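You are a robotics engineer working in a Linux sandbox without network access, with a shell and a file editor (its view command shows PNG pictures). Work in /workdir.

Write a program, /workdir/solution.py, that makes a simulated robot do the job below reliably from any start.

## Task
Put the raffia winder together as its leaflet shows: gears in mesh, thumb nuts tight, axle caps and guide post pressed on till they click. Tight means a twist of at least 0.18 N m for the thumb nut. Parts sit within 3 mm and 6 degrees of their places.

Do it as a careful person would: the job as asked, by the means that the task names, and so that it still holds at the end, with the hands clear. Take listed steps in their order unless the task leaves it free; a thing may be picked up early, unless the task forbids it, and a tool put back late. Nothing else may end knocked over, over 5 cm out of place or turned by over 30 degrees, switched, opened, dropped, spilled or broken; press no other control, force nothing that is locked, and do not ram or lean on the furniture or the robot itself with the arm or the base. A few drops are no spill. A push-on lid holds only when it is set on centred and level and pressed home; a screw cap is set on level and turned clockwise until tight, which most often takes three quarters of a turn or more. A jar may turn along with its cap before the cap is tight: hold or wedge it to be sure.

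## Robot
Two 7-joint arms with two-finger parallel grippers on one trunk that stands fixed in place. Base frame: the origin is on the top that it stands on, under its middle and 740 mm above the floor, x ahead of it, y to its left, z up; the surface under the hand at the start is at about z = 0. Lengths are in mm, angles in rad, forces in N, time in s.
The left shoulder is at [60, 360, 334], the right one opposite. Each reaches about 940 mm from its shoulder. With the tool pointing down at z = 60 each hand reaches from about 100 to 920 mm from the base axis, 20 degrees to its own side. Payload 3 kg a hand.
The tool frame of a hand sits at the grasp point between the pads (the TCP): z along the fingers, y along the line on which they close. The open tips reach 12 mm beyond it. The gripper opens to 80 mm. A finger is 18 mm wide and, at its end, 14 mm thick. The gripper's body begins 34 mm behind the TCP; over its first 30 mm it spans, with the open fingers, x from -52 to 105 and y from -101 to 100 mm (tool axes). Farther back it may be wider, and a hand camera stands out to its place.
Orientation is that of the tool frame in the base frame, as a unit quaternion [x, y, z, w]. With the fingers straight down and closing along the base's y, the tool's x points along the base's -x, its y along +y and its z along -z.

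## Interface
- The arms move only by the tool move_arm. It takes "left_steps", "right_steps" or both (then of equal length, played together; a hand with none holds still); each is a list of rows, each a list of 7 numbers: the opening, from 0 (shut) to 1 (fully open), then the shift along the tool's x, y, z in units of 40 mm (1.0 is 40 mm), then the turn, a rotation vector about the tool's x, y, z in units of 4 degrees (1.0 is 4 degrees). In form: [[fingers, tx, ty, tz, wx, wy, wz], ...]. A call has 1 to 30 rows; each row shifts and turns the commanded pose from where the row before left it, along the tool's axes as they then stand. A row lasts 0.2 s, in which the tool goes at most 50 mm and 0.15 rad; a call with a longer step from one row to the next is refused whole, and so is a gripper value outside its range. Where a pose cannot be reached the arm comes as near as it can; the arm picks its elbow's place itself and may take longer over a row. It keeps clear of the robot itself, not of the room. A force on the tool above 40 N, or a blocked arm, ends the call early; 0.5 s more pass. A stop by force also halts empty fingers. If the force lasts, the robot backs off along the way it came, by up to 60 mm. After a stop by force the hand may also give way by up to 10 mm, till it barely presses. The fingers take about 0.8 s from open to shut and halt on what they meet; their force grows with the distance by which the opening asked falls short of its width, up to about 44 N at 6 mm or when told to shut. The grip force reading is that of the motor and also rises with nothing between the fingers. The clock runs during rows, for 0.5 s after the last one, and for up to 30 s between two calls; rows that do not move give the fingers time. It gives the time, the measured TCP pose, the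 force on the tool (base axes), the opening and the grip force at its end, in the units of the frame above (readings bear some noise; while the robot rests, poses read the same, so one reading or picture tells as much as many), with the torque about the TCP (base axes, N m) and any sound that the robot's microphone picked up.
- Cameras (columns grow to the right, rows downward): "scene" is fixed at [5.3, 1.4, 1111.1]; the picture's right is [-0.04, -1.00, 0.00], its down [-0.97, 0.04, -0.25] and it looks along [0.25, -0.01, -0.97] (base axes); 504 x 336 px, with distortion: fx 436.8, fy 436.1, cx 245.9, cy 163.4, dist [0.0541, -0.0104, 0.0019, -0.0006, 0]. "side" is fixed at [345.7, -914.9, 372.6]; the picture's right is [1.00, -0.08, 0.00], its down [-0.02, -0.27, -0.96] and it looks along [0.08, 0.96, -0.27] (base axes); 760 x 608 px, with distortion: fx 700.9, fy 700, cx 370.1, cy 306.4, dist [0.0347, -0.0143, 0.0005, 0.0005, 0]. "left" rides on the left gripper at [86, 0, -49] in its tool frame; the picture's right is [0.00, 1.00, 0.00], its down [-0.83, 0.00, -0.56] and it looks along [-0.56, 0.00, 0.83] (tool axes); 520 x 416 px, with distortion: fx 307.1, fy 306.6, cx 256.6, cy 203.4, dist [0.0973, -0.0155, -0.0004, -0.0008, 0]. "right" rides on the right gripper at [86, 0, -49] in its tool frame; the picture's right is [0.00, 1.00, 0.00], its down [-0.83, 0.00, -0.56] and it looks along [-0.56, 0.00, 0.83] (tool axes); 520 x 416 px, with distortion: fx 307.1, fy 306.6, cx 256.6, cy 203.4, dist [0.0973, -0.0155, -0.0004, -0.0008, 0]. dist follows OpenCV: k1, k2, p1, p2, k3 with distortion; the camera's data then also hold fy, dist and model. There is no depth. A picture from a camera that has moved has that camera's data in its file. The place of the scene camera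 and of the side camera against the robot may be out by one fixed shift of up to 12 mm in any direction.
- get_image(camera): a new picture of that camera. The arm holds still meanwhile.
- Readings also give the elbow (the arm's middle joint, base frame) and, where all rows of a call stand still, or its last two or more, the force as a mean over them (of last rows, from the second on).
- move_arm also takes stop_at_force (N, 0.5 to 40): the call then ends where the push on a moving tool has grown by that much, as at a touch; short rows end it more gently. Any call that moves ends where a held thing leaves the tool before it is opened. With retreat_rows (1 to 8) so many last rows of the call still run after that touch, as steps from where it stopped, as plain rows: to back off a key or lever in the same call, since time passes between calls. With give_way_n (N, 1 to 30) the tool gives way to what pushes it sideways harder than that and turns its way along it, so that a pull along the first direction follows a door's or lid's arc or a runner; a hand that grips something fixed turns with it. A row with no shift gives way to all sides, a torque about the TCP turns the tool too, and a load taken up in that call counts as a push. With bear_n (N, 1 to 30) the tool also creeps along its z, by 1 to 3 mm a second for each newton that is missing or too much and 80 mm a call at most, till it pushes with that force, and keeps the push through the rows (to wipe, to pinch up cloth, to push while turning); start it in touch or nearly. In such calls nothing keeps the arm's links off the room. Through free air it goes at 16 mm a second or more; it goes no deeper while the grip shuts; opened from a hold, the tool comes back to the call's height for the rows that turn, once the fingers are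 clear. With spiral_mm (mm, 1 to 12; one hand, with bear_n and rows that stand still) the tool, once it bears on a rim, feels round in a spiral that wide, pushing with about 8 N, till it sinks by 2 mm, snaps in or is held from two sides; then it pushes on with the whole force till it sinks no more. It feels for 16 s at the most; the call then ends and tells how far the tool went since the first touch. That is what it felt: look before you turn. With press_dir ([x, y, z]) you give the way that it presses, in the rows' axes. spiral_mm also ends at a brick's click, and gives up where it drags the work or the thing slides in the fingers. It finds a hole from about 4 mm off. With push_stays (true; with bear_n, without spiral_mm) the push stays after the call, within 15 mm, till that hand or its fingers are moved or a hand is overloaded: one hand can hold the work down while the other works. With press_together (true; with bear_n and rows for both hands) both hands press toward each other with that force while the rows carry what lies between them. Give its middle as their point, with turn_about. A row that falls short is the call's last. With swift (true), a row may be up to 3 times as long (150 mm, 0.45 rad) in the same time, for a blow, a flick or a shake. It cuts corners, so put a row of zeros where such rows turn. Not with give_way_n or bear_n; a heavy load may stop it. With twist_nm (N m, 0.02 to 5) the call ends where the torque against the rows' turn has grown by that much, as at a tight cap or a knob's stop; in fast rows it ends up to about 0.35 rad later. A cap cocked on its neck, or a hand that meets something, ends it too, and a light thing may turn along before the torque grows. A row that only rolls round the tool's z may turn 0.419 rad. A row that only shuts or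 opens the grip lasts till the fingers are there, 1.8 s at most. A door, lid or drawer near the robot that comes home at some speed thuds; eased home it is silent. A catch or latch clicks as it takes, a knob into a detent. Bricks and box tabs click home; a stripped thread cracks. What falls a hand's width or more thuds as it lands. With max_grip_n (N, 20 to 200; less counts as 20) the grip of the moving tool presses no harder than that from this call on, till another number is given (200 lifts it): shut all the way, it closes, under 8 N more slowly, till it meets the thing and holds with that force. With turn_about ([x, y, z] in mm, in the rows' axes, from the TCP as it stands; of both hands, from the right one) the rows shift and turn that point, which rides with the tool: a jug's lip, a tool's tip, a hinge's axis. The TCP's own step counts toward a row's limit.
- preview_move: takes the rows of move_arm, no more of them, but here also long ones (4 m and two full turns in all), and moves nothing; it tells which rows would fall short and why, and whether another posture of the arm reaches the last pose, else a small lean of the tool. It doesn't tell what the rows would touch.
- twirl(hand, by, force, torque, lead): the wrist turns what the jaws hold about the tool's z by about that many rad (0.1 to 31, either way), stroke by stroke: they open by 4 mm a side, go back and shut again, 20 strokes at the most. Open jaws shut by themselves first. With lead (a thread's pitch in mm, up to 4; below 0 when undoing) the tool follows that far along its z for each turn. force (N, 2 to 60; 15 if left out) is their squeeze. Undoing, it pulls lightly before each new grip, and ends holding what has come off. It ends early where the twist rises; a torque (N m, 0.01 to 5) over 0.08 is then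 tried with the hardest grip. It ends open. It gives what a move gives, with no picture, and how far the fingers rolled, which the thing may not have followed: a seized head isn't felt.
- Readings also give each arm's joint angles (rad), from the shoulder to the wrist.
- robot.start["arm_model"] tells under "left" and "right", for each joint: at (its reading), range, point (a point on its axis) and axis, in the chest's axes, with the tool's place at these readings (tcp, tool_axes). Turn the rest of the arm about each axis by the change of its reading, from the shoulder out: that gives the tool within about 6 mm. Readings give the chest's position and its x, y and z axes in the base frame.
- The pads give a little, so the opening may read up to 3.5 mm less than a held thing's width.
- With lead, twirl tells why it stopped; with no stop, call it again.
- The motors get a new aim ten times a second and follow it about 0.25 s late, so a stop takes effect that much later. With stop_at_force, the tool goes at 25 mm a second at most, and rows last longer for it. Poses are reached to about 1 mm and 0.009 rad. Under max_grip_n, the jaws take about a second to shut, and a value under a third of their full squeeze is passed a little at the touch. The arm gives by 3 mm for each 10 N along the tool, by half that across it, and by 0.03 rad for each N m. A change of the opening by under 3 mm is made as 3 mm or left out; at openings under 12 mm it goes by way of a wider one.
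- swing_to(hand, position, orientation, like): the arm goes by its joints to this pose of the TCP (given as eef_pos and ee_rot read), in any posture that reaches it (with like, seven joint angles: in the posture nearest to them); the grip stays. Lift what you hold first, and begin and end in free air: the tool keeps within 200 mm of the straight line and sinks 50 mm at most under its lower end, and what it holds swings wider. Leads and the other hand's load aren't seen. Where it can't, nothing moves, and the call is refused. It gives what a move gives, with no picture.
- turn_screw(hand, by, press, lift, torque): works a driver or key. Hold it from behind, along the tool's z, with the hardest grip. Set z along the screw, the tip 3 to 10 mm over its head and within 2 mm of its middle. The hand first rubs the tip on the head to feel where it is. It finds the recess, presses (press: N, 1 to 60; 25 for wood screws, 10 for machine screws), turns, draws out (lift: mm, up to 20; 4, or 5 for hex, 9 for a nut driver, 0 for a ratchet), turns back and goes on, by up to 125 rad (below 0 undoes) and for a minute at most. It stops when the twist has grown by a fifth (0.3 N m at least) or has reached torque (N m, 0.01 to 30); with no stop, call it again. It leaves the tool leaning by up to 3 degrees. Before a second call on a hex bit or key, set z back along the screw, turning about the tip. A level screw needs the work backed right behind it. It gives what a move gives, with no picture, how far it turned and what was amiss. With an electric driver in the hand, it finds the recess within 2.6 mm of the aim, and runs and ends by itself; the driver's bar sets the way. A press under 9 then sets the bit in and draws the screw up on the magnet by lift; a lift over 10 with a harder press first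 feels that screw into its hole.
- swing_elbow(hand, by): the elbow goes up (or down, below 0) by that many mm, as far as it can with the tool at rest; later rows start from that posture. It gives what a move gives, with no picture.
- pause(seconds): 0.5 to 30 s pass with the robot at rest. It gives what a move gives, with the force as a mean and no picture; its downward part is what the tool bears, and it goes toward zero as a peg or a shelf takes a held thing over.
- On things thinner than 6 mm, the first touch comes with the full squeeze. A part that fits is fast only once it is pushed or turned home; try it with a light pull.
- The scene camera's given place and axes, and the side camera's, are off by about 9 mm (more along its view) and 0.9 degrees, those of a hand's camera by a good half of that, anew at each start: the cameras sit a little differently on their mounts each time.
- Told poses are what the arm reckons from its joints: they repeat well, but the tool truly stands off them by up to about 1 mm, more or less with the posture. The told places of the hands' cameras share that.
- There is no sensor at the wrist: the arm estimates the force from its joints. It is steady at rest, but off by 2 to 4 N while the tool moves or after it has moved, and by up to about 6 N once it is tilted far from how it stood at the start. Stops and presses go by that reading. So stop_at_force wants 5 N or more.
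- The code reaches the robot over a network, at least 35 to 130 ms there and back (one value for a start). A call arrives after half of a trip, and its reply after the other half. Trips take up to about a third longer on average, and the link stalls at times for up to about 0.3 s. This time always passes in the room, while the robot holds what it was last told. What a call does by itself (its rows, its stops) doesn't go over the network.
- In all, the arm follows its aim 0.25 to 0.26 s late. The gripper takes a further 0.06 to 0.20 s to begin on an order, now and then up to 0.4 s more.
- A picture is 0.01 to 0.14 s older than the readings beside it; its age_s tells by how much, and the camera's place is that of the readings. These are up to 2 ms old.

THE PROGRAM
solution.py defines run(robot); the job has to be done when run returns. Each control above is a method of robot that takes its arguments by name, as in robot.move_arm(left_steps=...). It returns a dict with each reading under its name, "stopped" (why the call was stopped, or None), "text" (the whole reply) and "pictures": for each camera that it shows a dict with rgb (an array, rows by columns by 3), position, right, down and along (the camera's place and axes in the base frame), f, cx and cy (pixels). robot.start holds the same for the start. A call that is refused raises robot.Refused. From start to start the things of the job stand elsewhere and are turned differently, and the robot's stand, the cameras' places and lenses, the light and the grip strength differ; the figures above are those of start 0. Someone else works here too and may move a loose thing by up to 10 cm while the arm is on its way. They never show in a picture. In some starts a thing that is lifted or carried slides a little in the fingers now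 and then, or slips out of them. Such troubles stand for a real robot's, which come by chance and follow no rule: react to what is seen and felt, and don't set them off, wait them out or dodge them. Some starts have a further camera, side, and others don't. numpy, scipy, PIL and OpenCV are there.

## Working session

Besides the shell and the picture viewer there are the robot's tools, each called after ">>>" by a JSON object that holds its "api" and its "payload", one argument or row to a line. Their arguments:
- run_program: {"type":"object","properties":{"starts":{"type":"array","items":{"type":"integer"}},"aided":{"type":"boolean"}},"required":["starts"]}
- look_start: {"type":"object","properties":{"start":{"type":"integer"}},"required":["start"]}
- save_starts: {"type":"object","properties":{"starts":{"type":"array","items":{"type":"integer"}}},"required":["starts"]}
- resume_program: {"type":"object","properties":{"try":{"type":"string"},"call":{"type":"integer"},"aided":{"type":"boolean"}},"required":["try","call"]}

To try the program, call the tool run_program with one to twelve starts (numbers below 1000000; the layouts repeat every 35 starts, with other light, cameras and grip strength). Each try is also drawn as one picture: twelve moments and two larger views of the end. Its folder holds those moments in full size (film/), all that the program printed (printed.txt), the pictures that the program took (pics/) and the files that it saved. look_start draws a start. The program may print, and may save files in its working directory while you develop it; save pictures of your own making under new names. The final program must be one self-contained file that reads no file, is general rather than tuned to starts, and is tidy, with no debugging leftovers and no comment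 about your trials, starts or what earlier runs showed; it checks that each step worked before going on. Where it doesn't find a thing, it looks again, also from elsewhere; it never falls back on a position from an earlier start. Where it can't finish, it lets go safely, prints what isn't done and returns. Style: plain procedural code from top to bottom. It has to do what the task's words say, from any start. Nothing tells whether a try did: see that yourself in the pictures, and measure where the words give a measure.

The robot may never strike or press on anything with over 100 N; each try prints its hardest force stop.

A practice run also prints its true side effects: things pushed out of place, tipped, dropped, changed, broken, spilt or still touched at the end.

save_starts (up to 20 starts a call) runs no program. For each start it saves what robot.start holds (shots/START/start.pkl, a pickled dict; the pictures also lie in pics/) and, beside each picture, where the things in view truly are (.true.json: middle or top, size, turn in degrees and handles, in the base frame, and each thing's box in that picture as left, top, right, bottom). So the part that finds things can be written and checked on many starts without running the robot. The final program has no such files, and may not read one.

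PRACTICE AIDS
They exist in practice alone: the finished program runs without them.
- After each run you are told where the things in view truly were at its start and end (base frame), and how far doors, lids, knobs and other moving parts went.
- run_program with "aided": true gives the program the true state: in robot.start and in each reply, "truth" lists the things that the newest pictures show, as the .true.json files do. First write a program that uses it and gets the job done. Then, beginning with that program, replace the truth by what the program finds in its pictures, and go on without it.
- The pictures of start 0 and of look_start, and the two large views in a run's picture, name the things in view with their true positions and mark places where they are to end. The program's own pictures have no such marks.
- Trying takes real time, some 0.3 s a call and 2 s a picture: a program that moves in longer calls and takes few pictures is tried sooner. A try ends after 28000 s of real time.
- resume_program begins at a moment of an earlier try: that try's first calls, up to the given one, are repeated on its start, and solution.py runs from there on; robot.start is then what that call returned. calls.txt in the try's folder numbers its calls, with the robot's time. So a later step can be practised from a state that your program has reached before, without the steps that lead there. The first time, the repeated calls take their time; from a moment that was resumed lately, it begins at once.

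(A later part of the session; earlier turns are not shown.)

```bash
cd /workdir; ls; wc -l src/*; cat src/a_head.py src/d_motion.py
```

```text
__pycache__
ba0.py
ba1.py
cams.pkl
cmp.py
dev.py
ed.py
ex.py
ex2.py
extra.py
hard.py
kin.py
lf.py
lib0.py
mech.py
mk.py
mk.sh
mont.py
obs.py
pics
q.py
reach.py
rs.py
runs
sh.py
shots
sim.py
solution.py
src
start0
t.py
t1.py
tv.py
v
vis0.py
vis1.py
  258 src/a_head.py
  221 src/b_vision.py
  121 src/c_detect.py
  252 src/d_motion.py
  125 src/e_map.py
  215 src/f_parts.py
  139 src/g_steps.py
 1331 total
"""Puts the raffia winder together in the order of its leaflet.

The base is found in the scene picture, and each hand camera is calibrated on it. The hand cameras
then find the loose parts by their outlines and colours. Every part is looked at again before it is
gripped, in the fingers before it is fitted, and in its place afterwards.

Lengths are in mm and angles in degrees. A pose is a pair of a position and a rotation matrix. The
kit's frame lies on the table under the middle of the base, x toward the leaflet, y along the base.
"""
import functools
import itertools

import cv2
import numpy as np
from scipy.spatial.distance import cdist
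from scipy.spatial.transform import Rotation

# ---------------------------------------------------------------------------------------- the kit

WOODEN_PIN, POST_HOLE, NEAR_STUD, TALL_AXLE, SHORT_AXLE, MEDIUM_AXLE, FAR_STUD = 148, 98, 52, -2, -41, -95, -158
PINS = {WOODEN_PIN: (5.4, 78), NEAR_STUD: (2.9, 63), TALL_AXLE: (4, 138), SHORT_AXLE: (4, 45),
        MEDIUM_AXLE: (4, 83), FAR_STUD: (2.9, 63)}  # place along the base: radius, top
GUARD_REST, POST_STAND, WALL = (115, 0, 12), (100, 190, 0), (390, 0, 0)

# rounds: (x, y, bottom, top, radius); blocks: (bottom, top, half length, half width);
# rings: (x, y, z, radius), edges that hide nothing; socket: (z, half side) of a square hole;
# teeth: their number; period: the smallest turn after which the thing looks the same;
# hold: (width, height of the fingertips) for the grip.
SHAPES = {
    'base': dict(blocks=[(0, 18, 42, 185)], rounds=[(0, y, 18, top - 3, r) for y, (r, top) in PINS.items()],
                 rings=[(0, POST_HOLE, 18, 5)] + [(x, y, 18.3, 3.5) for x in (-32, 32) for y in (-176, 176)]),
    'wall': dict(blocks=[(0, 700, 1, 1000)]),
    'stand': dict(blocks=[(0, 16, 20, 20)]),
    'rest': dict(blocks=[(0, 12, 32, 5)]),
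    'mast': dict(rounds=[(0, 0, 0, 85, 50)] + [(-0.2 * z, 0, 104 + z, 144 + z, 20) for z in range(0, 480, 40)],
                 blocks=[(84, 104, 76, 28)]),
    'pedestal': dict(rounds=[(0, 0, 0, 140, 72), (0, 0, 140, 640, 62), (-50, 0, 0, 90, 90)]),
    'guard': dict(blocks=[(0, 5, 22, 120)], period=360, hold=(44, 1),
                  rings=[(0, 105, 5, 3.2), (0, 51, 5, 11.5), (0, -42, 5, 11.5), (0, -105, 5, 3.2)]),
    'post': dict(rounds=[(0, 0, 16, 70, 8), (0, 0, 70, 73, 11.3), (0, 0, 88, 94, 11)], hold=(22, 76)),
    'large gear': dict(teeth=20, rounds=[(0, 0, 9.4, 24.4, 10.3)], blocks=[(24.4, 37.8, 7.05, 7.05)],
                       rings=[(0, 0, 39.7, 4.1)], period=90, hold=(20.6, 14)),
    'middle gear': dict(teeth=16, rounds=[(0, 0, 9.4, 16.8, 10.4)], rings=[(0, 0, 16.8, 4.2)],
                        period=22.5, hold=(20.6, 11.5)),
    'small gear': dict(teeth=10, rounds=[(0, 0, 9.4, 24.4, 10.3)], blocks=[(24.4, 37.8, 7.05, 7.05)],
                       rings=[(0, 0, 39.7, 4.1)], period=180, hold=(20.6, 14)),
    'wheel': dict(rounds=[(0, 0, 0, 9.8, 35.9), (27.1, 0, 9.8, 38, 6.7)], socket=(9.8, 7.23),
                  period=360, hold=(72, 2)),
    'flange': dict(rounds=[(0, 0, 0, 4, 27.9), (0, 0, 4, 15.9, 10.8)], rings=[(0, 0, 15.9, 4.35)], hold=(21.6, 7)),
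    'spool': dict(rounds=[(0, 0, 3, 45, 25.2)], rings=[(0, 0, 50, 21.8), (0, 0, 50, 6.6)], hold=(51, 30)),
    'reel': dict(rounds=[(0, 0, 0, 4.6, 28), (0, 0, 4.6, 50.2, 14)], rings=[(0, 0, 52.5, 12.2), (0, 0, 52.5, 4.3)],
                 hold=(28, 44)),
    'core': dict(rounds=[(0, 0, 0, 47.5, 17.95)], rings=[(0, 0, 47.5, 14.5)], hold=(36, 38)),
    'pillar': dict(rounds=[(0, 0, 0, 27.9, 8.9)], rings=[(0, 0, 27.9, 3.35)], hold=(18, 17)),
    'cap': dict(rounds=[(0, 0, 0, 15.7, 9.1)], hold=(18.2, 5)),
    'bush': dict(rounds=[(0, 0, 0, 9.3, 9.3)], rings=[(0, 0, 9.3, 4.25)], hold=(18.6, 1.7)),
    'nut': dict(rounds=[(0, 0, 4, 13.6, 12.6)], rings=[(0, 0, 13.6, 3.1)], hold=(25.5, 4.5)),
}
LOOSE = {'large gear': 1, 'middle gear': 1, 'small gear': 1, 'wheel': 1, 'flange': 1, 'spool': 1, 'reel': 1,
         'core': 1, 'pillar': 2, 'cap': 2, 'bush': 3, 'nut': 2}
# Hue and least saturation against the table's colour; the grey parts have limits of lightness instead.
HUES = {'large gear': (-2, 0.3), 'cap': (-2, 0.3), 'flange': (-45, 0.3), 'core': (-63, 0.08), 'bush': (-78, 0.3),
        'middle gear': (-85, 0.3), 'spool': (-119, 0.3), 'wheel': (-145, 0.3), 'small gear': (122, 0.3)}
GREYS = {'pillar': (-3, -0.2), 'nut': (-0.7, 3), 'reel': (-0.6, 3)}
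SOFT = ('core', 'spool')
DOUBTFUL, SURE = 0.4, 0.5  # scores of a sighting
LEAFLET_SLOPE = np.array([0.48, 0, 0.877])

# -------------------------------------------------------------------------------------- the robot

HANDS = ('left', 'right')
SIDE = {'left': 1, 'right': -1}
SHOULDER = {hand: np.array([60, 360.0 * SIDE[hand], 334]) for hand in HANDS}
CAMERA_PLACE, CAMERA_LOOK = np.array([86, 0, -49.0]), np.array([-0.56, 0, 0.83])
SPANS = 236, 705  # least and greatest distance of the wrist from the shoulder
WRIST_MIDDLE, WRIST_RANGE = -45, 150  # the left tool's yaw from its bearing; the right one is mirrored
UP = np.array([0, 0, 1.0])
TIPS = 12.3
PALM_ROOM = 28  # how far a pin may stand up between the fingers, from the TCP
ALL_TILTS = (-15, 0, 12, 25, 35, 45)
GOOD_PLAN = 6

# Boxes in the tool frame, (x from, x to, y from, y to, front end in z); all reach back to the wrist.
# The fingers' y counts from the pad's face.
FINGER_BOXES = np.array([[-9, 9, 0, 15, TIPS], [-10, 10, 8, 20, -3], [-11, 11, 8, 25, -11], [-11, 11, 8, 30, -18]])
BODY_BOXES = np.array([[-21, 21, -94, 94, -34], [-21, 21, -102, 102, -44], [-53, -21, -17, 17, -45],
                       [21, 40, -6, 6, -83], [40, 56, -6, 6, -77], [56, 72, -6, 6, -70], [72, 108, -15, 15, -44],
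                       [-26, 26, -102, 102, -90], [-45, 45, -45, 45, -100], [-70, 70, -70, 70, -125]], float)

state = {}


class Trouble(Exception):
    """A step cannot be finished."""


# --------------------------------------------------------------------------------------- geometry

def unit(v):
    return v / np.maximum(np.linalg.norm(v, axis=-1, keepdims=True), 1e-9)


def wrap(angle, period=360):
    return (angle + period / 2) % period - period / 2


def turn(x=0, y=0, z=0):
    """The rotation matrix of a rotation vector."""
    return cv2.Rodrigues(np.radians([x, y, z]).astype(float))[0]


def turn_vector(rotation):
    return np.degrees(Rotation.from_matrix(rotation).as_rotvec())


def yaw_of(rotation):
    return np.degrees(np.arctan2(rotation[1, 0] - rotation[0, 1], rotation[0, 0] + rotation[1, 1]))


def placed(pose, points):
    return np.asarray(points, float) @ pose[1].T + pose[0]


def local(pose, points):
    return (np.asarray(points, float) - pose[0]) @ pose[1]


def compose(outer, inner):
    return placed(outer, inner[0]), outer[1] @ inner[1]


def inverse(pose):
    return -pose[0] @ pose[1], pose[1].T


def upright(position, yaw=0):
    return np.array(position, float), turn(z=yaw)


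def shifted(pose, shift):
    return pose[0] + shift, pose[1]


def mesh(*axes):
    """All combinations of the values along the axes, one to a row."""
    return np.stack(np.meshgrid(*axes, indexing='ij'), -1).reshape(-1, len(axes)).astype(float)


def ring(x, y, z, radius, count=28):
    """Points on a level circle, and the directions of the circle there."""
    angles = (np.arange(count) + 0.5) * 2 * np.pi / count
    out = np.stack([np.cos(angles), np.sin(angles), 0 * angles], 1)
    return [x, y, z] + radius * out, np.cross(UP, out)


def line(start, end, count):
    start, end = np.array(start, float), np.array(end, float)
    share = (np.arange(count)[:, None] + 0.5) / count
    return start + share * (end - start), np.tile(unit(end - start), (count, 1))


def rectangle(z, half_x, half_y):
    corners = [(half_x, half_y, z), (-half_x, half_y, z), (-half_x, -half_y, z), (half_x, -half_y, z)]
    counts = [int(4 + half / 5) for half in (half_x, half_y, half_x, half_y)]
    return [line(corners[i], corners[(i + 1) % 4], counts[i]) for i in range(4)]


def join(pieces):
    return np.vstack([piece[0] for piece in pieces]), np.vstack([piece[1] for piece in pieces])


def tooth_outline(teeth):
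    pitch = 1.5 * teeth
    flank = [(pitch - 3.6, 2.3), (pitch, 2.2), (pitch + 2.7, 0.96)]
    tooth = [(r, -half / r) for r, half in flank] + [(r, half / r) for r, half in flank[::-1]]
    corners = np.array([[r * np.cos(a + k * 2 * np.pi / teeth), r * np.sin(a + k * 2 * np.pi / teeth), 9.4]
                        for k in range(teeth) for r, a in tooth])
    following = np.roll(corners, -1, 0)
    return (corners + following) / 2, unit(following - corners)


def solids(kind, teeth_by=2.7):
    """The cylinders of a thing; a gear's disc reaches that far beyond its pitch circle."""
    shape = SHAPES[kind]
    disc = [(0, 0, 0, 9.4, 1.5 * shape['teeth'] + teeth_by)] if 'teeth' in shape else []
    return disc + shape.get('rounds', [])


def radius_of(kind):
    return max([np.hypot(x, y) + r for x, y, _, _, r in solids(kind)]
               + [np.hypot(*block[2:]) for block in SHAPES[kind].get('blocks', [])])


def height_of(kind):
    shape = SHAPES[kind]
    return max([solid[3] for solid in solids(kind)] + [mark[2] for mark in shape.get('rings', [])]
               + [block[1] for block in shape.get('blocks', [])])


def beside(kind, pose, points):
    """How far the points lie beside a thing, seen from above."""
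    seen = np.abs(local(pose, points)[..., :2])
    if kind in ('base', 'guard', 'stand'):
        return np.linalg.norm(np.maximum(seen - SHAPES[kind]['blocks'][0][2:], 0), axis=-1)
    return np.maximum(np.linalg.norm(seen, axis=-1) - radius_of(kind), 0)


def behind_box(points, eye, low, high):
    """Which points a box hides from the eye."""
    ray = eye - points
    ray[np.abs(ray) < 1e-9] = 1e-9
    a, b = (low - points) / ray, (high - points) / ray
    return np.maximum(np.minimum(a, b).max(1), 0) < np.minimum(np.maximum(a, b).min(1), 1)


def behind_shape(kind, points, eye, grow=-0.3):
    """Which points a thing hides from the eye, all in the thing's own frame."""
    hidden = np.zeros(len(points), bool)
    ray = eye - points
    rise = np.where(np.abs(ray[:, 2]) < 1e-9, 1e-9, ray[:, 2])
    for x, y, bottom, top, radius in solids(kind, 2.7 if grow > 0 else -3.6):
        a, b = (bottom - grow - points[:, 2]) / rise, (top + grow - points[:, 2]) / rise
        enter, leave = np.maximum(np.minimum(a, b), 0), np.minimum(np.maximum(a, b), 1)
        out = points[:, :2] - [x, y]
        nearest = np.clip(-(out * ray[:, :2]).sum(1) / ((ray[:, :2] ** 2).sum(1) + 1e-9), enter, leave)
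        hidden |= (enter < leave) & (np.hypot(*(out + nearest[:, None] * ray[:, :2]).T) < radius + grow)
    for bottom, top, half_x, half_y in SHAPES[kind].get('blocks', []):
        hidden |= behind_box(points, eye, np.array([-half_x, -half_y, bottom]) - grow,
                             np.array([half_x, half_y, top]) + grow)
    return hidden


def outline(kind, eye):
    """Points and directions of the edges that a thing shows to the eye, in its own frame."""
    if kind == 'leaflet':
        rows = [line(s * LEAFLET_SLOPE + [0, -200, 3], s * LEAFLET_SLOPE + [0, 200, 3], 30) for s in (0, 98, 186, 303)]
        columns = [line([0, y, 3], 270 * LEAFLET_SLOPE + [0, y, 3], 20) for y in (-207.5, -40, 119, 207.5)]
        return join(rows + columns)
    shape = SHAPES[kind]
    pieces = [ring(*mark, 16) for mark in shape.get('rings', [])]
    for x, y, bottom, top, radius in shape.get('rounds', []):
        if kind != 'base':
            pieces += [ring(x, y, bottom, radius), ring(x, y, top, radius)]
        toward = eye[:2] - [x, y]
        spread = np.arccos(min(radius / max(np.linalg.norm(toward), 1e-9), 1))
        for angle in np.arctan2(toward[1], toward[0]) + np.array([-spread, spread]):
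            foot = [x + radius * np.cos(angle), y + radius * np.sin(angle)]
            pieces.append(line([*foot, bottom], [*foot, top], int(min(1 + (top - bottom) / 3, 10))))
    for bottom, top, half_x, half_y in shape.get('blocks', []):
        pieces += rectangle(top, half_x, half_y)
    if 'socket' in shape:
        pieces += rectangle(*shape['socket'], shape['socket'][1])
    if 'teeth' in shape:
        pieces.append(tooth_outline(shape['teeth']))
    points, directions = join(pieces)
    shown = ~behind_shape(kind, points, eye)
    return points[shown], directions[shown]



# ------------------------------------------------------------------------------- room for the arm

def other_hand(hand):
    return HANDS[1 - HANDS.index(hand)]


def tool_axes(yaw, tilt=0, roll=0):
    """The fingers point down; a positive tilt lifts the camera, and a roll lifts one finger."""
    return turn(z=yaw) @ turn(x=roll) @ turn(y=tilt) * [-1, 1, -1]


def to_polar(hand, tool):
    """Bearing and distance from the shoulder, height, and the tool's yaw from that bearing, tilt and roll."""
    out = tool[0] - SHOULDER[hand]
    bearing = np.degrees(np.arctan2(out[1], out[0]))
    yaw, roll, tilt = Rotation.from_matrix(tool[1] * [-1, 1, -1]).as_euler('ZXY', degrees=True)
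    middle = WRIST_MIDDLE * SIDE[hand]
    return np.array([bearing, np.hypot(*out[:2]), tool[0][2], wrap(yaw - bearing - middle) + middle, tilt, roll])


def from_polar(hand, polar):
    bearing, distance, height, yaw, tilt, roll = polar
    return SHOULDER[hand] * [1, 1, 0] + turn(z=bearing) @ [distance, 0, height], tool_axes(bearing + yaw, tilt, roll)


def forearm(hand, tool):
    """Points from the wrist to the raised elbow, and the wrist's distance from the shoulder."""
    flange = placed(tool, [0, 0, -207])
    wrist = flange + 88 * tool[1] @ unit(local((flange, tool[1]), SHOULDER[hand]) * [1, 1, 0])
    span, along = np.linalg.norm(wrist - SHOULDER[hand]), unit(wrist - SHOULDER[hand])
    foot = (327 ** 2 - 393 ** 2 + span ** 2) / (2 * span)
    elbow = SHOULDER[hand] + foot * along + np.sqrt(max(327 ** 2 - foot ** 2, 0)) * unit(UP - along * along[2])
    return np.vstack([flange, wrist + np.outer([0, 0.2, 0.4, 0.7, 1], elbow - wrist)]), span


def strain(hand, tool):
    """How awkward a pose is for the arm; infinite where it is out of reach."""
    _, distance, _, yaw, tilt, _ = to_polar(hand, tool)
    span, twist = forearm(hand, tool)[1], abs(yaw - WRIST_MIDDLE * SIDE[hand])
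    crowding = 230 / np.linalg.norm((tool[0] - SHOULDER[other_hand(hand)])[:2])
    if not SPANS[0] < span < SPANS[1] or twist > WRIST_RANGE or crowding > 1:
        return np.inf
    askew = abs(tilt * np.sin(np.radians(yaw))) * (400 / distance) ** 2
    return (askew / 20) ** 2 + (yaw / 250) ** 2 + (twist / WRIST_RANGE) ** 8 + 2 * (span / SPANS[1]) ** 8 + crowding ** 8


@functools.cache
def surface(kind):
    """Points spread over a thing, in its own frame."""
    if kind == 'wall':
        return mesh([0], range(-1000, 1001, 40), range(20, 701, 40))
    if kind == 'leaflet':
        front = np.outer(np.linspace(0, 306, 30), LEAFLET_SLOPE)
        profile = np.vstack([front, line(front[-1], [215, 0, 0], 10)[0]])
        return (profile[:, None] + mesh([0], np.linspace(-209, 209, 31), [2])).reshape(-1, 3)
    points = []
    for x, y, bottom, top, radius in solids(kind):
        step = max(8, radius / 2.5)
        points += [ring(x, y, z, radius, int(8 + radius / 2))[0] for z in np.arange(top, bottom, -1.5 * step)]
        points += [ring(x, y, top, r, int(4 + r / 2))[0] for r in np.arange(radius - step, 0, -step)]
    points += [ring(*mark, 8)[0] for mark in SHAPES[kind].get('rings', [])]
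    points += [[[0, y, top]] for y, (_, top) in PINS.items() if kind == 'base']
    for _, top, half_x, half_y in SHAPES[kind].get('blocks', []):
        points.append(mesh(*[np.linspace(-half, half, int(2 + half / 5)) for half in (half_x, half_y)], [top]))
    return np.vstack(points)


def cloud_of(things):
    """The points of all the things, and the number of the thing that each belongs to."""
    clouds = [placed(thing['pose'], surface(thing['kind'])) for thing in things]
    return np.vstack(clouds), np.repeat(np.arange(len(clouds)), [len(cloud) for cloud in clouds])


def box_gaps(points, boxes):
    """How far each point lies from the nearest of the boxes."""
    x, y, z = points.T[..., None]
    beyond = np.array([np.maximum(boxes[:, 0] - x, x - boxes[:, 1]), np.maximum(boxes[:, 2] - y, y - boxes[:, 3]),
                       np.maximum(z - boxes[:, 4], -200 - z)])
    return np.sqrt((np.maximum(beyond, 0) ** 2).sum(0).min(1))


def gaps(hand, tool, opening, cloud, below=1, load=None):
    """How far the arm and its load stay from each thing, and last from the table.

    Whatever lies more than `below` under the fingertips and the load doesn't count.
    """
    points, owners = cloud
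    fingers = FINGER_BOXES + np.array([0, 0, 1, 1, 0]) * opening / 2
    boxes = np.vstack([BODY_BOXES, fingers, fingers[:, [0, 1, 3, 2, 4]] * [1, 1, -1, -1, 1]])
    corners = placed(tool, np.stack([boxes[:, [i, j, 4]] for i in (0, 1) for j in (2, 3)], 1))[..., 2].min(1)
    carried = load and compose(tool, load['grip'])
    lowest = min(corners.min(), carried[0][2] if load else np.inf)
    near = (points[:, 2] > lowest - below) & (np.abs(points - placed(tool, [0, 0, -90])).max(1) < 190)
    found = box_gaps(local(tool, points[near]), boxes)
    if load:
        under = np.maximum(carried[0][2] - points[near, 2], 0)
        found = np.minimum(found, np.hypot(beside(load['kind'], carried, points[near]), under))
    result = np.full(owners[-1] + 2, 99.0)
    np.minimum.at(result, owners[near], found)
    high = (points[:, 2] > 110) & (np.abs(points[:, :2] - SHOULDER[hand][:2]).max(1) > 80)
    np.minimum.at(result, owners[high], cdist(points[high], forearm(hand, tool)[0]).min(1) - 68)
    result[-1] = corners[:len(BODY_BOXES)].min()
    return result


def pose_cost(hand, tool, opening, cloud):
    """How awkward and how cramped a pose is; infinite where it won't do."""
    cost = strain(hand, tool)
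    if cost == np.inf:
        return cost
    room = gaps(hand, tool, opening, cloud)
    return cost + (30 / room ** 2).sum() if room.min() > 2.5 else np.inf


def leg_between(hand, first, last):
    """Closely spaced poses on an arc round the shoulder."""
    bearing, outward, rise, yaw, tilt, roll = last - first
    length = np.linalg.norm([np.radians(bearing) * max(first[1], last[1]), outward, rise])
    count = int(np.ceil(max(length / 23, np.linalg.norm([bearing + yaw, tilt, roll]) / 4) - 0.02))
    return [from_polar(hand, first + (last - first) * (i + 1) / count) for i in range(count)]


def routes(hand, start, goal, opening, cloud, load):
    """Clear ways from one pose up, across and down to another, the lowest first."""
    first, last = to_polar(hand, start), to_polar(hand, goal)
    floor = 65 + max(TIPS + 5, start[0][2] - placed(start, load['grip'][0])[2] if load else 0)
    heights = sorted({max(height, floor, first[2], last[2]) for height in (0, 130, 170, 210, 260, 320, 400)})
    for margin, height, distance in itertools.product((15, 4), heights, (None, 430, 340)):
        ends = [np.array([end[0], end[1], height, *end[3:]]) for end in (first, last)]
        detour = [np.array([end[0], distance, *end[2:]]) for end in ends if distance]
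        corners = [first, ends[0], *detour, ends[1], last]
        legs = [leg_between(hand, a, b) for a, b in zip(corners, corners[1:])]
        checks = [(pose, margin) for leg in legs[1:-1] for pose in leg] + [(pose, 2) for pose in legs[0] + legs[-1]]
        if all(SPANS[0] - 6 < forearm(hand, pose)[1] < SPANS[1] + 6 for pose, _ in checks) and all(
                gaps(hand, pose, opening, cloud, room, load).min() > room for pose, room in checks):
            yield [pose for leg in legs for pose in leg[::-2][::-1] + leg[-1:]] + [goal]


# ----------------------------------------------------------------------------------------- moving

def call(control, **arguments):
    """Calls one of the robot's controls and keeps the readings."""
    reply = getattr(state['robot'], control)(**arguments)
    state['reading'] = {**state['reading'], **reply}
    return reply


def tool_pose(hand):
    reading = state['reading']
    return np.array(reading[hand + '_eef_pos'], float), Rotation.from_quat(reading[hand + '_ee_rot']).as_matrix()


def grip_width(hand):
    return state['reading'][hand + '_grip_width']


def all_things(*without):
    return [thing for thing in state['fixed'] + state['fitted'] + state['loose']
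            if not any(thing is other for other in without)]


def rows_along(hand, poses, step):
    """The rows that lead from the tool's pose through the poses, at most `step` long each."""
    rows, start = [], tool_pose(hand)
    for end in poses:
        shift, spin = end[0] - start[0], turn_vector(start[1].T @ end[1])
        count = int(max(np.linalg.norm(shift), np.linalg.norm(spin) / 0.175) / step) + 1
        for i in range(count):
            axes = start[1] @ turn(*spin * i / count)
            rows.append([state['opening'][hand] / 80, *(shift @ axes / count / 40), *(spin / count / 4)])
        start = end
    return np.array(rows).tolist()


def move(hand, poses, step=48, rest=0, **options):
    """Moves the tool through the poses and rests for some rows; gives the last reply."""
    rows = rows_along(hand, poses, step) + [[state['opening'][hand] / 80, 0, 0, 0, 0, 0, 0]] * rest
    for first in range(0, len(rows), 30):
        reply = call('move_arm', **{hand + '_steps': rows[first:first + 30]}, **options)
        if reply['stopped']:
            break
    load = state['load'][hand]
    if load and grip_width(hand) < SHAPES[load['kind']]['hold'][0] / 2:
        state['load'][hand] = None
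        state['last seen'][load['kind']] = tool_pose(hand)[0] * [1, 1, 0]
        raise Trouble(f'the {load["kind"]} slipped from the fingers')
    return reply


def set_opening(hand, opening, **options):
    state['opening'][hand] = opening
    move(hand, [], rest=1, **options)


def travel(hand, goal, opening=None):
    """Takes the tool to a pose in free air by a clear way; tells whether it got there."""
    width = max(grip_width(hand), opening or 0)
    ways = routes(hand, tool_pose(hand), goal, width, cloud_of(all_things()), state['load'][hand])
    for poses in itertools.islice(ways, 4):
        outline_rows = rows_along(hand, poses[::-1 - len(poses) // 26][::-1], 1000)
        if 'every row is in reach' in call('preview_move', **{hand + '_steps': outline_rows})['text']:
            state['opening'][hand] = state['opening'][hand] if opening is None else opening
            state['parked'][hand] = False
            if move(hand, poses, rest=1)['stopped']:
                raise Trouble(f'the {hand} arm was stopped on its way')
            if np.linalg.norm(forearm(hand, goal)[0][-1] - state['reading'][hand + '_elbow']) > 90:
                call('swing_elbow', hand=hand, by=300)
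            return np.linalg.norm(tool_pose(hand)[0] - goal[0]) < 5
    return False


def settle(hand, goal, within=0.5):
    """Takes out what is left between the tool's pose and the goal."""
    for _ in range(2):
        position, axes = tool_pose(hand)
        if np.linalg.norm((goal[0] - position)[:2]) > within or np.linalg.norm(turn_vector(axes.T @ goal[1])) > 0.6:
            move(hand, [goal], step=15, rest=1)


def park(hand):
    """Takes an arm out of the other one's way."""
    for bearing in (55, 35, 15, -5, -25):
        for distance, height in ((400, 330), (340, 420)):
            goal = from_polar(hand, [SIDE[hand] * bearing, distance, height, 0, 0, 0])
            if not state['parked'][hand] and gaps(hand, goal, 80, cloud_of(all_things())).min() > 45:
                state['parked'][hand] = travel(hand, goal)


def look(hand):
    """A new view from a hand's camera."""
    view = make_view(call('get_image', camera=hand)['pictures'][hand], opening=grip_width(hand))
    view.update(hand=hand, tool=compose(view['told'], inverse(state['mount'][hand])))
    return corrected(view, state['fix'][hand])


def viewpoint(target, distance, yaw, tilt=0):
    """The tool pose from which the hand's camera has the target in the middle of its picture."""
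    axes = tool_axes(yaw, tilt)
    return target - axes @ (CAMERA_PLACE + distance * CAMERA_LOOK), axes


def look_from(hand, poses):
    """A view from the first of the poses that the hand gets to, or None."""
    cloud = cloud_of(all_things())
    for pose in poses:
        if strain(hand, pose) < np.inf and gaps(hand, pose, 80, cloud, 15).min() > 15:
            park(other_hand(hand))
            if travel(hand, pose):
                return look(hand)
    return None
```

```bash
cd /workdir; cat src/e_map.py src/f_parts.py
```

```text
# ------------------------------------------------------------------------ keeping track of things

def loose(kind):
    """The loose parts of a kind that are known, the surest first and no more than there can be."""
    fitted = sum(part['kind'] == kind for part in state['fitted'])
    parts = sorted((part for part in state['loose'] if part['kind'] == kind), key=lambda part: -part['score'])
    return parts[:LOOSE.get(kind, 1) - fitted]


def missing(kind):
    held = [load for load in state['load'].values() if load]
    return LOOSE.get(kind, 1) - len(loose(kind)) - sum(part['kind'] == kind for part in state['fitted'] + held)


def forget(part):
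    for name in ('loose', 'fitted'):
        state[name] = [other for other in state[name] if other is not part]
    state['last seen'][part['kind']] = part['pose'][0] * [1, 1, 0]


def on_free_table(place):
    """Whether a place lies in the kit's part of the table, and not under the base, the guard or the stand."""
    x, y, _ = local(state['kit']['right'], place)
    return -400 < x < WALL[0] and abs(y) < 580 and all(
        beside(thing['kind'], thing['pose'], place) for thing in all_things() if thing['kind'] in ('base', 'guard', 'stand'))


def take_in(view):
    """Brings the list of loose parts up to date with a view."""
    eye = view['camera'][0]
    for part in [part for part in state['loose'] if part['kind'] in LOOSE]:
        others = all_things(part)
        if edges_in(view, part['kind'], part['pose'], others)[2] > 0.8:
            pose, score = examine(view, part['kind'], part['pose'], others)
            nearer = np.linalg.norm(eye - pose[0]) < max(230, np.linalg.norm(part['eye'] - pose[0]))
            still_there = part['score'] > SURE and np.linalg.norm(pose[0] - part['pose'][0]) < 2
            if nearer and score < DOUBTFUL - 0.15 * still_there:
                forget(part)
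            elif nearer or score > part['score']:
                part.update(pose=pose, score=max(score, part['score']), eye=eye)
    parts = [part for part in state['loose'] if part['kind'] in LOOSE]
    for thing in sightings(view, [kind for kind in LOOSE if loose(kind) or missing(kind)], all_things(*parts)):
        if on_free_table(thing['pose'][0]) and not any(
                part['kind'] == thing['kind'] and explained(thing, part) for part in parts):
            parts.append(thing)
    state['loose'] = [part for part in state['loose'] if part['kind'] not in LOOSE] + without_rivals(parts)
    state['loose'] = [part for part in state['loose']
                      if part['score'] > SURE + 0.1 or any(part is other for other in loose(part['kind']))]


def view_of(target, distance, yaws=(0, 40, -40, 80, -80)):
    """A view of a place on the table, by whichever hand gets there."""
    for hand in sorted(HANDS, key=lambda hand: np.linalg.norm(target - SHOULDER[hand])):
        bearing = to_polar(hand, upright(target))[0]
        view = look_from(hand, [viewpoint(target, distance, bearing + yaw, tilt)
                                for yaw in yaws for tilt in (28, 42, 12, 55)])
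        if view:
            return view
    return None


def search_for(kinds):
    """Looks closely at doubtful parts, round where missing ones were last seen, and then all over the table."""
    last = [state['last seen'][kind] for kind in kinds if missing(kind) and kind in state['last seen']]
    grid = placed(state['kit']['right'], mesh([-260, -30, 220], [-420, -210, 0, 210, 420], [0]))
    places = last + sorted(grid, key=lambda place: np.linalg.norm(place - last[0]) if last else place[1])
    looked_at = []
    while True:
        doubtful = [part for kind in kinds for part in loose(kind)
                    if part['score'] < SURE and all(part is not other for other in looked_at)]
        if doubtful:
            looked_at.append(doubtful[0])
            view = view_of(doubtful[0]['pose'][0], 200)
        elif places and any(missing(kind) for kind in kinds):
            view = view_of(places.pop(0), 300)
        else:
            return
        if view:
            take_in(view)


def set_kit(kit, leaflet):
    state['kit'] = dict.fromkeys(HANDS, kit)
    state['fixed'] = fixtures(kit, leaflet)
    state['loose'] = [dict(kind=kind, pose=compose(kit, upright(place)), score=1)
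                      for kind, place in (('guard', GUARD_REST), ('post', POST_STAND))]


def survey():
    """Finds the base and the leaflet, calibrates the hand cameras and lists the loose parts."""
    kit, _ = find_base([make_view(state['robot'].start['pictures']['scene'])], [380, 0], 400, range(-88, 90, 4))
    set_kit(kit, compose(kit, upright([150, 0, 0])))
    places = placed(kit, [[170, 340, 0], [-150, 370, 0], [-130, 130, 0], [-130, -130, 0], [-150, -370, 0], [170, -340, 0]])
    views = [view for view in (view_of(place, 390) for place in places) if view]
    kit, match = find_base(views, kit[0], 60, yaw_of(kit[1]) + np.arange(-6, 7))
    if match < 0.4:
        raise Trouble('the base is not to be seen')
    set_kit(kit, find_leaflet(views, kit))
    kits = {}
    for hand in HANDS[::-1]:
        state['fix'][hand], kits[hand], close = calibrate_hand(hand, kit)
        views += close
    views = [corrected(view, state['fix'][view['hand']]) for view in views]
    set_kit(kits['right'], find_leaflet(views, kits['right']))
    state['kit'] = kits
    for view in views:
        take_in(view)
    search_for(list(LOOSE))


def calibrate_hand(hand, kit):
    """Looks at the base from several sides; gives the camera's fix, the kit's pose and the views."""
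    views = []
    for yaw, along in ((-90, 0), (-45, -40), (0, -110), (0, 110), (45, 40), (90, 0)):
        poses = [viewpoint(placed(kit, [0, y, 30]), distance, yaw_of(kit[1]) + yaw, tilt)
                 for y in (along, along + 70 * SIDE[hand], along - 70 * SIDE[hand])
                 for distance, tilt in ((235, 0), (260, 12))]
        views.append(look_from(hand, poses))
    views = [view for view in views if view]
    fix, kit, match = calibrate(views, kit) if len(views) >= 3 else (None, None, 0)
    if match < 0.4:
        raise Trouble(f'the {hand} camera does not make out the base')
    return fix, kit, views


# ------------------------------------------------------------------------------- handling one part

def opening_for(kind):
    return 80 if kind == 'guard' else min(SHAPES[kind]['hold'][0] + 12, 80)


def grips_of(part, tilts):
    """Tool poses from which a part can be gripped, each with a cost."""
    height = SHAPES[part['kind']]['hold'][1]
    if part['kind'] == 'guard':
        rolls = (0, 4, 8) if part['pose'][0][2] > 10 else (0,)
        for along, yaw, roll, off in mesh(range(-42, 43, 7), (90, -90), rolls, (0, 8, 15)):
            tool = [-off, along, height + TIPS - 22 * np.sin(np.radians(roll))], turn(y=-roll) @ tool_axes(yaw)
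            yield compose(part['pose'], tool), (along / 40) ** 2 + roll / 4 + off / 15
        return
    for (tilt, off), yaw in itertools.product([(tilt, 0) for tilt in tilts] + [(0, -4), (0, 4)], range(0, 360, 15)):
        axes, middle = tool_axes(yaw, tilt), np.array([off - 5 * np.sin(np.radians(tilt)), 0, 8])
        lowest = min(axes[2] @ ([x, 0, TIPS] - middle) for x in (-9, 9))
        yield (part['pose'][0] + (height - lowest) * UP - axes @ middle, axes), (tilt / 22) ** 2 + abs(off) / 4


def grip_between(tool, part):
    """The part's pose in the tool's frame once the fingers have centred it."""
    position, axes = compose(inverse(tool), part['pose'])
    return position * [1, 0, 1], axes


def backed_off(tool, distance=60):
    return shifted(tool, distance * unit(UP - tool[1][:, 2]))


def tool_at(seat, grip, lowest=0):
    """The tool's pose for a part on its seat, or above that if the tool may go no lower."""
    tool = compose(seat, inverse(grip))
    return shifted(tool, UP * max(0, lowest - tool[0][2]))


def seat_options(hand, kind, grip, job, cloud, known):
    """The job's seats that this grip reaches, with their costs, the cheapest first."""
    options = []
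    for seat in job['seats']:
        tool = tool_at(seat, grip, job['lowest'])
        key = hand, *np.round(tool[0]), *np.round(tool[1].flat, 2)
        if key not in known:
            known[key] = pose_cost(hand, tool, opening_for(kind) - 4, cloud)
            known[key] += sum(pose_cost(hand, (tool[0], turn(z=swing) @ tool[1]), opening_for(kind), cloud) / 4
                              for swing in job.get('swing', ()))
        options.append((known[key], seat))
    return sorted((option for option in options if option[0] < np.inf), key=lambda option: option[0])


def grip_options(part, tilts, without=()):
    """The hands and tool poses that can take a part, with their costs, the cheapest first."""
    cloud, options = cloud_of(all_things(*without)), []
    for tool, cost in grips_of(part, tilts):
        for hand in HANDS:
            tried = any(hand == other and np.linalg.norm(pose[0] - tool[0]) < 12
                        and np.linalg.norm(turn_vector(pose[1].T @ tool[1])) < 20 for other, pose in state['no good'])
            if not tried and strain(hand, backed_off(tool)) < np.inf:
                options.append((cost + pose_cost(hand, tool, opening_for(part['kind']), cloud), hand, tool))
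    return sorted((option for option in options if option[0] < np.inf), key=lambda option: option[0])


def direct_plan(part, job, without=()):
    """The cost, hand and tool pose of the best grip that takes a part straight to its seat."""
    cloud, known, best = cloud_of(all_things(part, *without)), {}, (np.inf, None, None)
    for cost, hand, tool in grip_options(part, job['tilts'], without):
        cost += 0.4 * state['parked'][hand]
        if cost < best[0]:
            seats = seat_options(hand, part['kind'], grip_between(tool, part), job, cloud, known)
            if seats and cost + seats[0][0] < best[0]:
                best = cost + seats[0][0], hand, tool
    return best


def pick_up(part, hand, tool):
    """Looks at a part from nearby, grips it and lifts it; tells whether it is in the hand."""
    kind, before = part['kind'], part['pose']
    park(other_hand(hand))
    if not travel(hand, backed_off(tool), opening_for(kind)):
        state['no good'].append((hand, tool))
        return False
    view = look(hand)
    take_in(view)
    if kind not in LOOSE:
        part['pose'], match = fit_pose([view], kind, before, np.array([2, 2, 0.2, 0, 0, 1]), all_things(part))
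    tool = shifted(tool, part['pose'][0] - before[0])
    if all(other is not part for other in state['loose']) or pose_cost(
            hand, tool, opening_for(kind), cloud_of(all_things())) == np.inf:
        return False
    move(hand, [backed_off(tool, 40), tool], step=5, rest=1, stop_at_force=10)
    if np.linalg.norm(tool_pose(hand)[0] - tool[0]) < 2.5:
        set_opening(hand, 0, max_grip_n=20 if kind in SOFT else 200)
        if -5 < grip_width(hand) - SHAPES[kind]['hold'][0] < 2:
            forget(part)
            state['load'][hand] = dict(kind=kind, grip=grip_between(tool_pose(hand), part))
        else:
            set_opening(hand, opening_for(kind))
    move(hand, [backed_off(tool)], step=20)
    return bool(state['load'][hand])


def check_grip(hand, view):
    """Looks whether the held part has slid or turned in the fingers; gives the match of its outline."""
    load, tool = state['load'][hand], view['tool']
    kind, before = load['kind'], compose(tool, load['grip'])
    frame, yaw_freedom = turn(z=to_polar(hand, tool)[[0, 3]].sum()), 3 * ('period' in SHAPES[kind])
    pose, match = fit_pose([view], kind, before, np.array([0.05, 0.1, 0.05, 0, 0, yaw_freedom]), frame=frame)
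    slid, _ = search_pose([view], kind, pose, mesh([0], [0], np.arange(-12, 6, 0.5)))
    slid, slid_match = fit_pose([view], kind, slid, np.array([0.3, 0.1, 2, 0, 1, yaw_freedom]), frame=frame)
    if slid_match > match + 0.15 and np.linalg.norm(slid[0] - pose[0]) > 2:
        pose, match = slid, slid_match
    load['grip'] = compose(inverse(tool), pose)
    return match


def let_go(hand, clear_of):
    """Opens the fingers and lifts them above the given height; gives the part as it was left."""
    load = state['load'][hand]
    part = dict(kind=load['kind'], pose=compose(tool_pose(hand), load['grip']), score=1, eye=tool_pose(hand)[0])
    state['load'][hand] = None
    set_opening(hand, opening_for(part['kind']) - 4)
    tool = tool_pose(hand)
    move(hand, [shifted(tool, UP * max(45, clear_of + 30 - tool[0][2]))], step=20, rest=1)
    return part


def spot_job(kind, spot, cloud):
    """The job of standing a part on a place of the table, turned any way that leaves room round it."""
    seats = [upright(spot, yaw) for yaw in range(0, 360, 15)]
    return dict(seats=[seat for seat in seats if beside(kind, seat, cloud[0]).min() > 20], lowest=0)


def best_spot(part, hand, grip, toward, cost_after):
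    """The cost and the job of standing a part on the free place that best suits what is to come."""
    kind, cloud = part['kind'], cloud_of(all_things(part))
    spots = mesh(range(120, 561, 20), range(-500, 501, 20), [0])
    room = cdist(spots[:, :2], cloud[0][:, :2]).min(1) + 1
    detour = cdist(spots, [part['pose'][0], toward]).sum(1) / 250
    options = []
    for i in np.argsort(detour + (70 / room) ** 2):
        if len(options) < 12 and room[i] > 40 and on_free_table(spots[i]) and all(
                np.linalg.norm(spots[i] - job['seats'][0][0]) > 55 for _, job in options):
            job = spot_job(kind, spots[i], cloud)
            for cost, seat in seat_options(hand, kind, grip, job, cloud, {})[:1]:
                options.append((detour[i] / 2 + cost + cost_after(dict(part, pose=seat)), job))
    return min(options, key=lambda option: option[0], default=(np.inf, None))


def set_down(hand, job):
    """Stands the held part on a free place of the table."""
    load = state['load'][hand]
    for _, seat in seat_options(hand, load['kind'], load['grip'], job, cloud_of(all_things()), {})[:4]:
        if travel(hand, shifted(tool_at(seat, load['grip']), 30 * UP)):
            check_grip(hand, look(hand))
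            move(hand, [shifted(tool_at(seat, load['grip']), -2 * UP)], step=4, stop_at_force=7)
            part = let_go(hand, height_of(load['kind']))
            state['loose'].append(dict(part, pose=upright(part['pose'][0] * [1, 1, 0], yaw_of(part['pose'][1]))))
            return
    raise Trouble(f'the {load["kind"]} cannot be set down')


def aside_plan(part, toward, cost_after):
    """The cost, hand, tool pose and job of the best way to stand a part elsewhere on the table."""
    options, best = grip_options(part, ALL_TILTS), (np.inf, None, None, None)
    for hand in HANDS:
        for cost, _, tool in [option for option in options if option[1] == hand][:1]:
            if cost + 3 < best[0]:
                spot_cost, job = best_spot(part, hand, grip_between(tool, part), toward, cost_after)
                best = min(best, (cost + spot_cost, hand, tool, job), key=lambda plan: plan[0])
    return best


def clear_away(part, place):
    """The plan that takes a part well away from a place."""
    return aside_plan(part, part['pose'][0], lambda moved: (90 / (beside(moved['kind'], moved['pose'], place) + 1)) ** 4)


def next_move(kind, job):
    """The part to pick up next for a job, the hand, its pose, and the job of setting it down on the way, if any.

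    A part that no grip takes straight to its seat goes by way of the table; one that is hemmed in is freed first.
    """
    plans = [(*direct_plan(part, job), None, part) for part in loose(kind)]
    for part in loose(kind):
        if min(plan[0] for plan in plans) > GOOD_PLAN:
            plans.append((*aside_plan(part, job['seats'][0][0], lambda moved: direct_plan(moved, job, [part])[0]), part))
    for part in loose(kind):
        for other in state['loose']:
            if min(plan[0] for plan in plans) > 2 * GOOD_PLAN and other is not part and other['kind'] != 'post' and \
                    beside(other['kind'], other['pose'], part['pose'][0]) < 110:
                for freed, _, _ in grip_options(part, ALL_TILTS, [other])[:1]:
                    cost, *plan = clear_away(other, part['pose'][0])
                    plans.append((cost + freed + 3, *plan, other))
    cost, hand, tool, aside, part = min(plans, key=lambda plan: plan[0])
    if cost == np.inf:
        raise Trouble(f'the {kind} cannot be gripped')
    return part, hand, tool, aside


def fetch(kind, job):
    """Gets a part into a hand, in a grip that suits its seat; gives the hand."""
    for _ in range(10):
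        if not loose(kind):
            search_for([kind])
        if not loose(kind):
            raise Trouble(f'no {kind} is to be seen')
        part, hand, tool, aside = next_move(kind, job)
        if pick_up(part, hand, tool):
            if not aside:
                return hand
            set_down(hand, aside)
    raise Trouble(f'the {kind} does not stay in the fingers')
```

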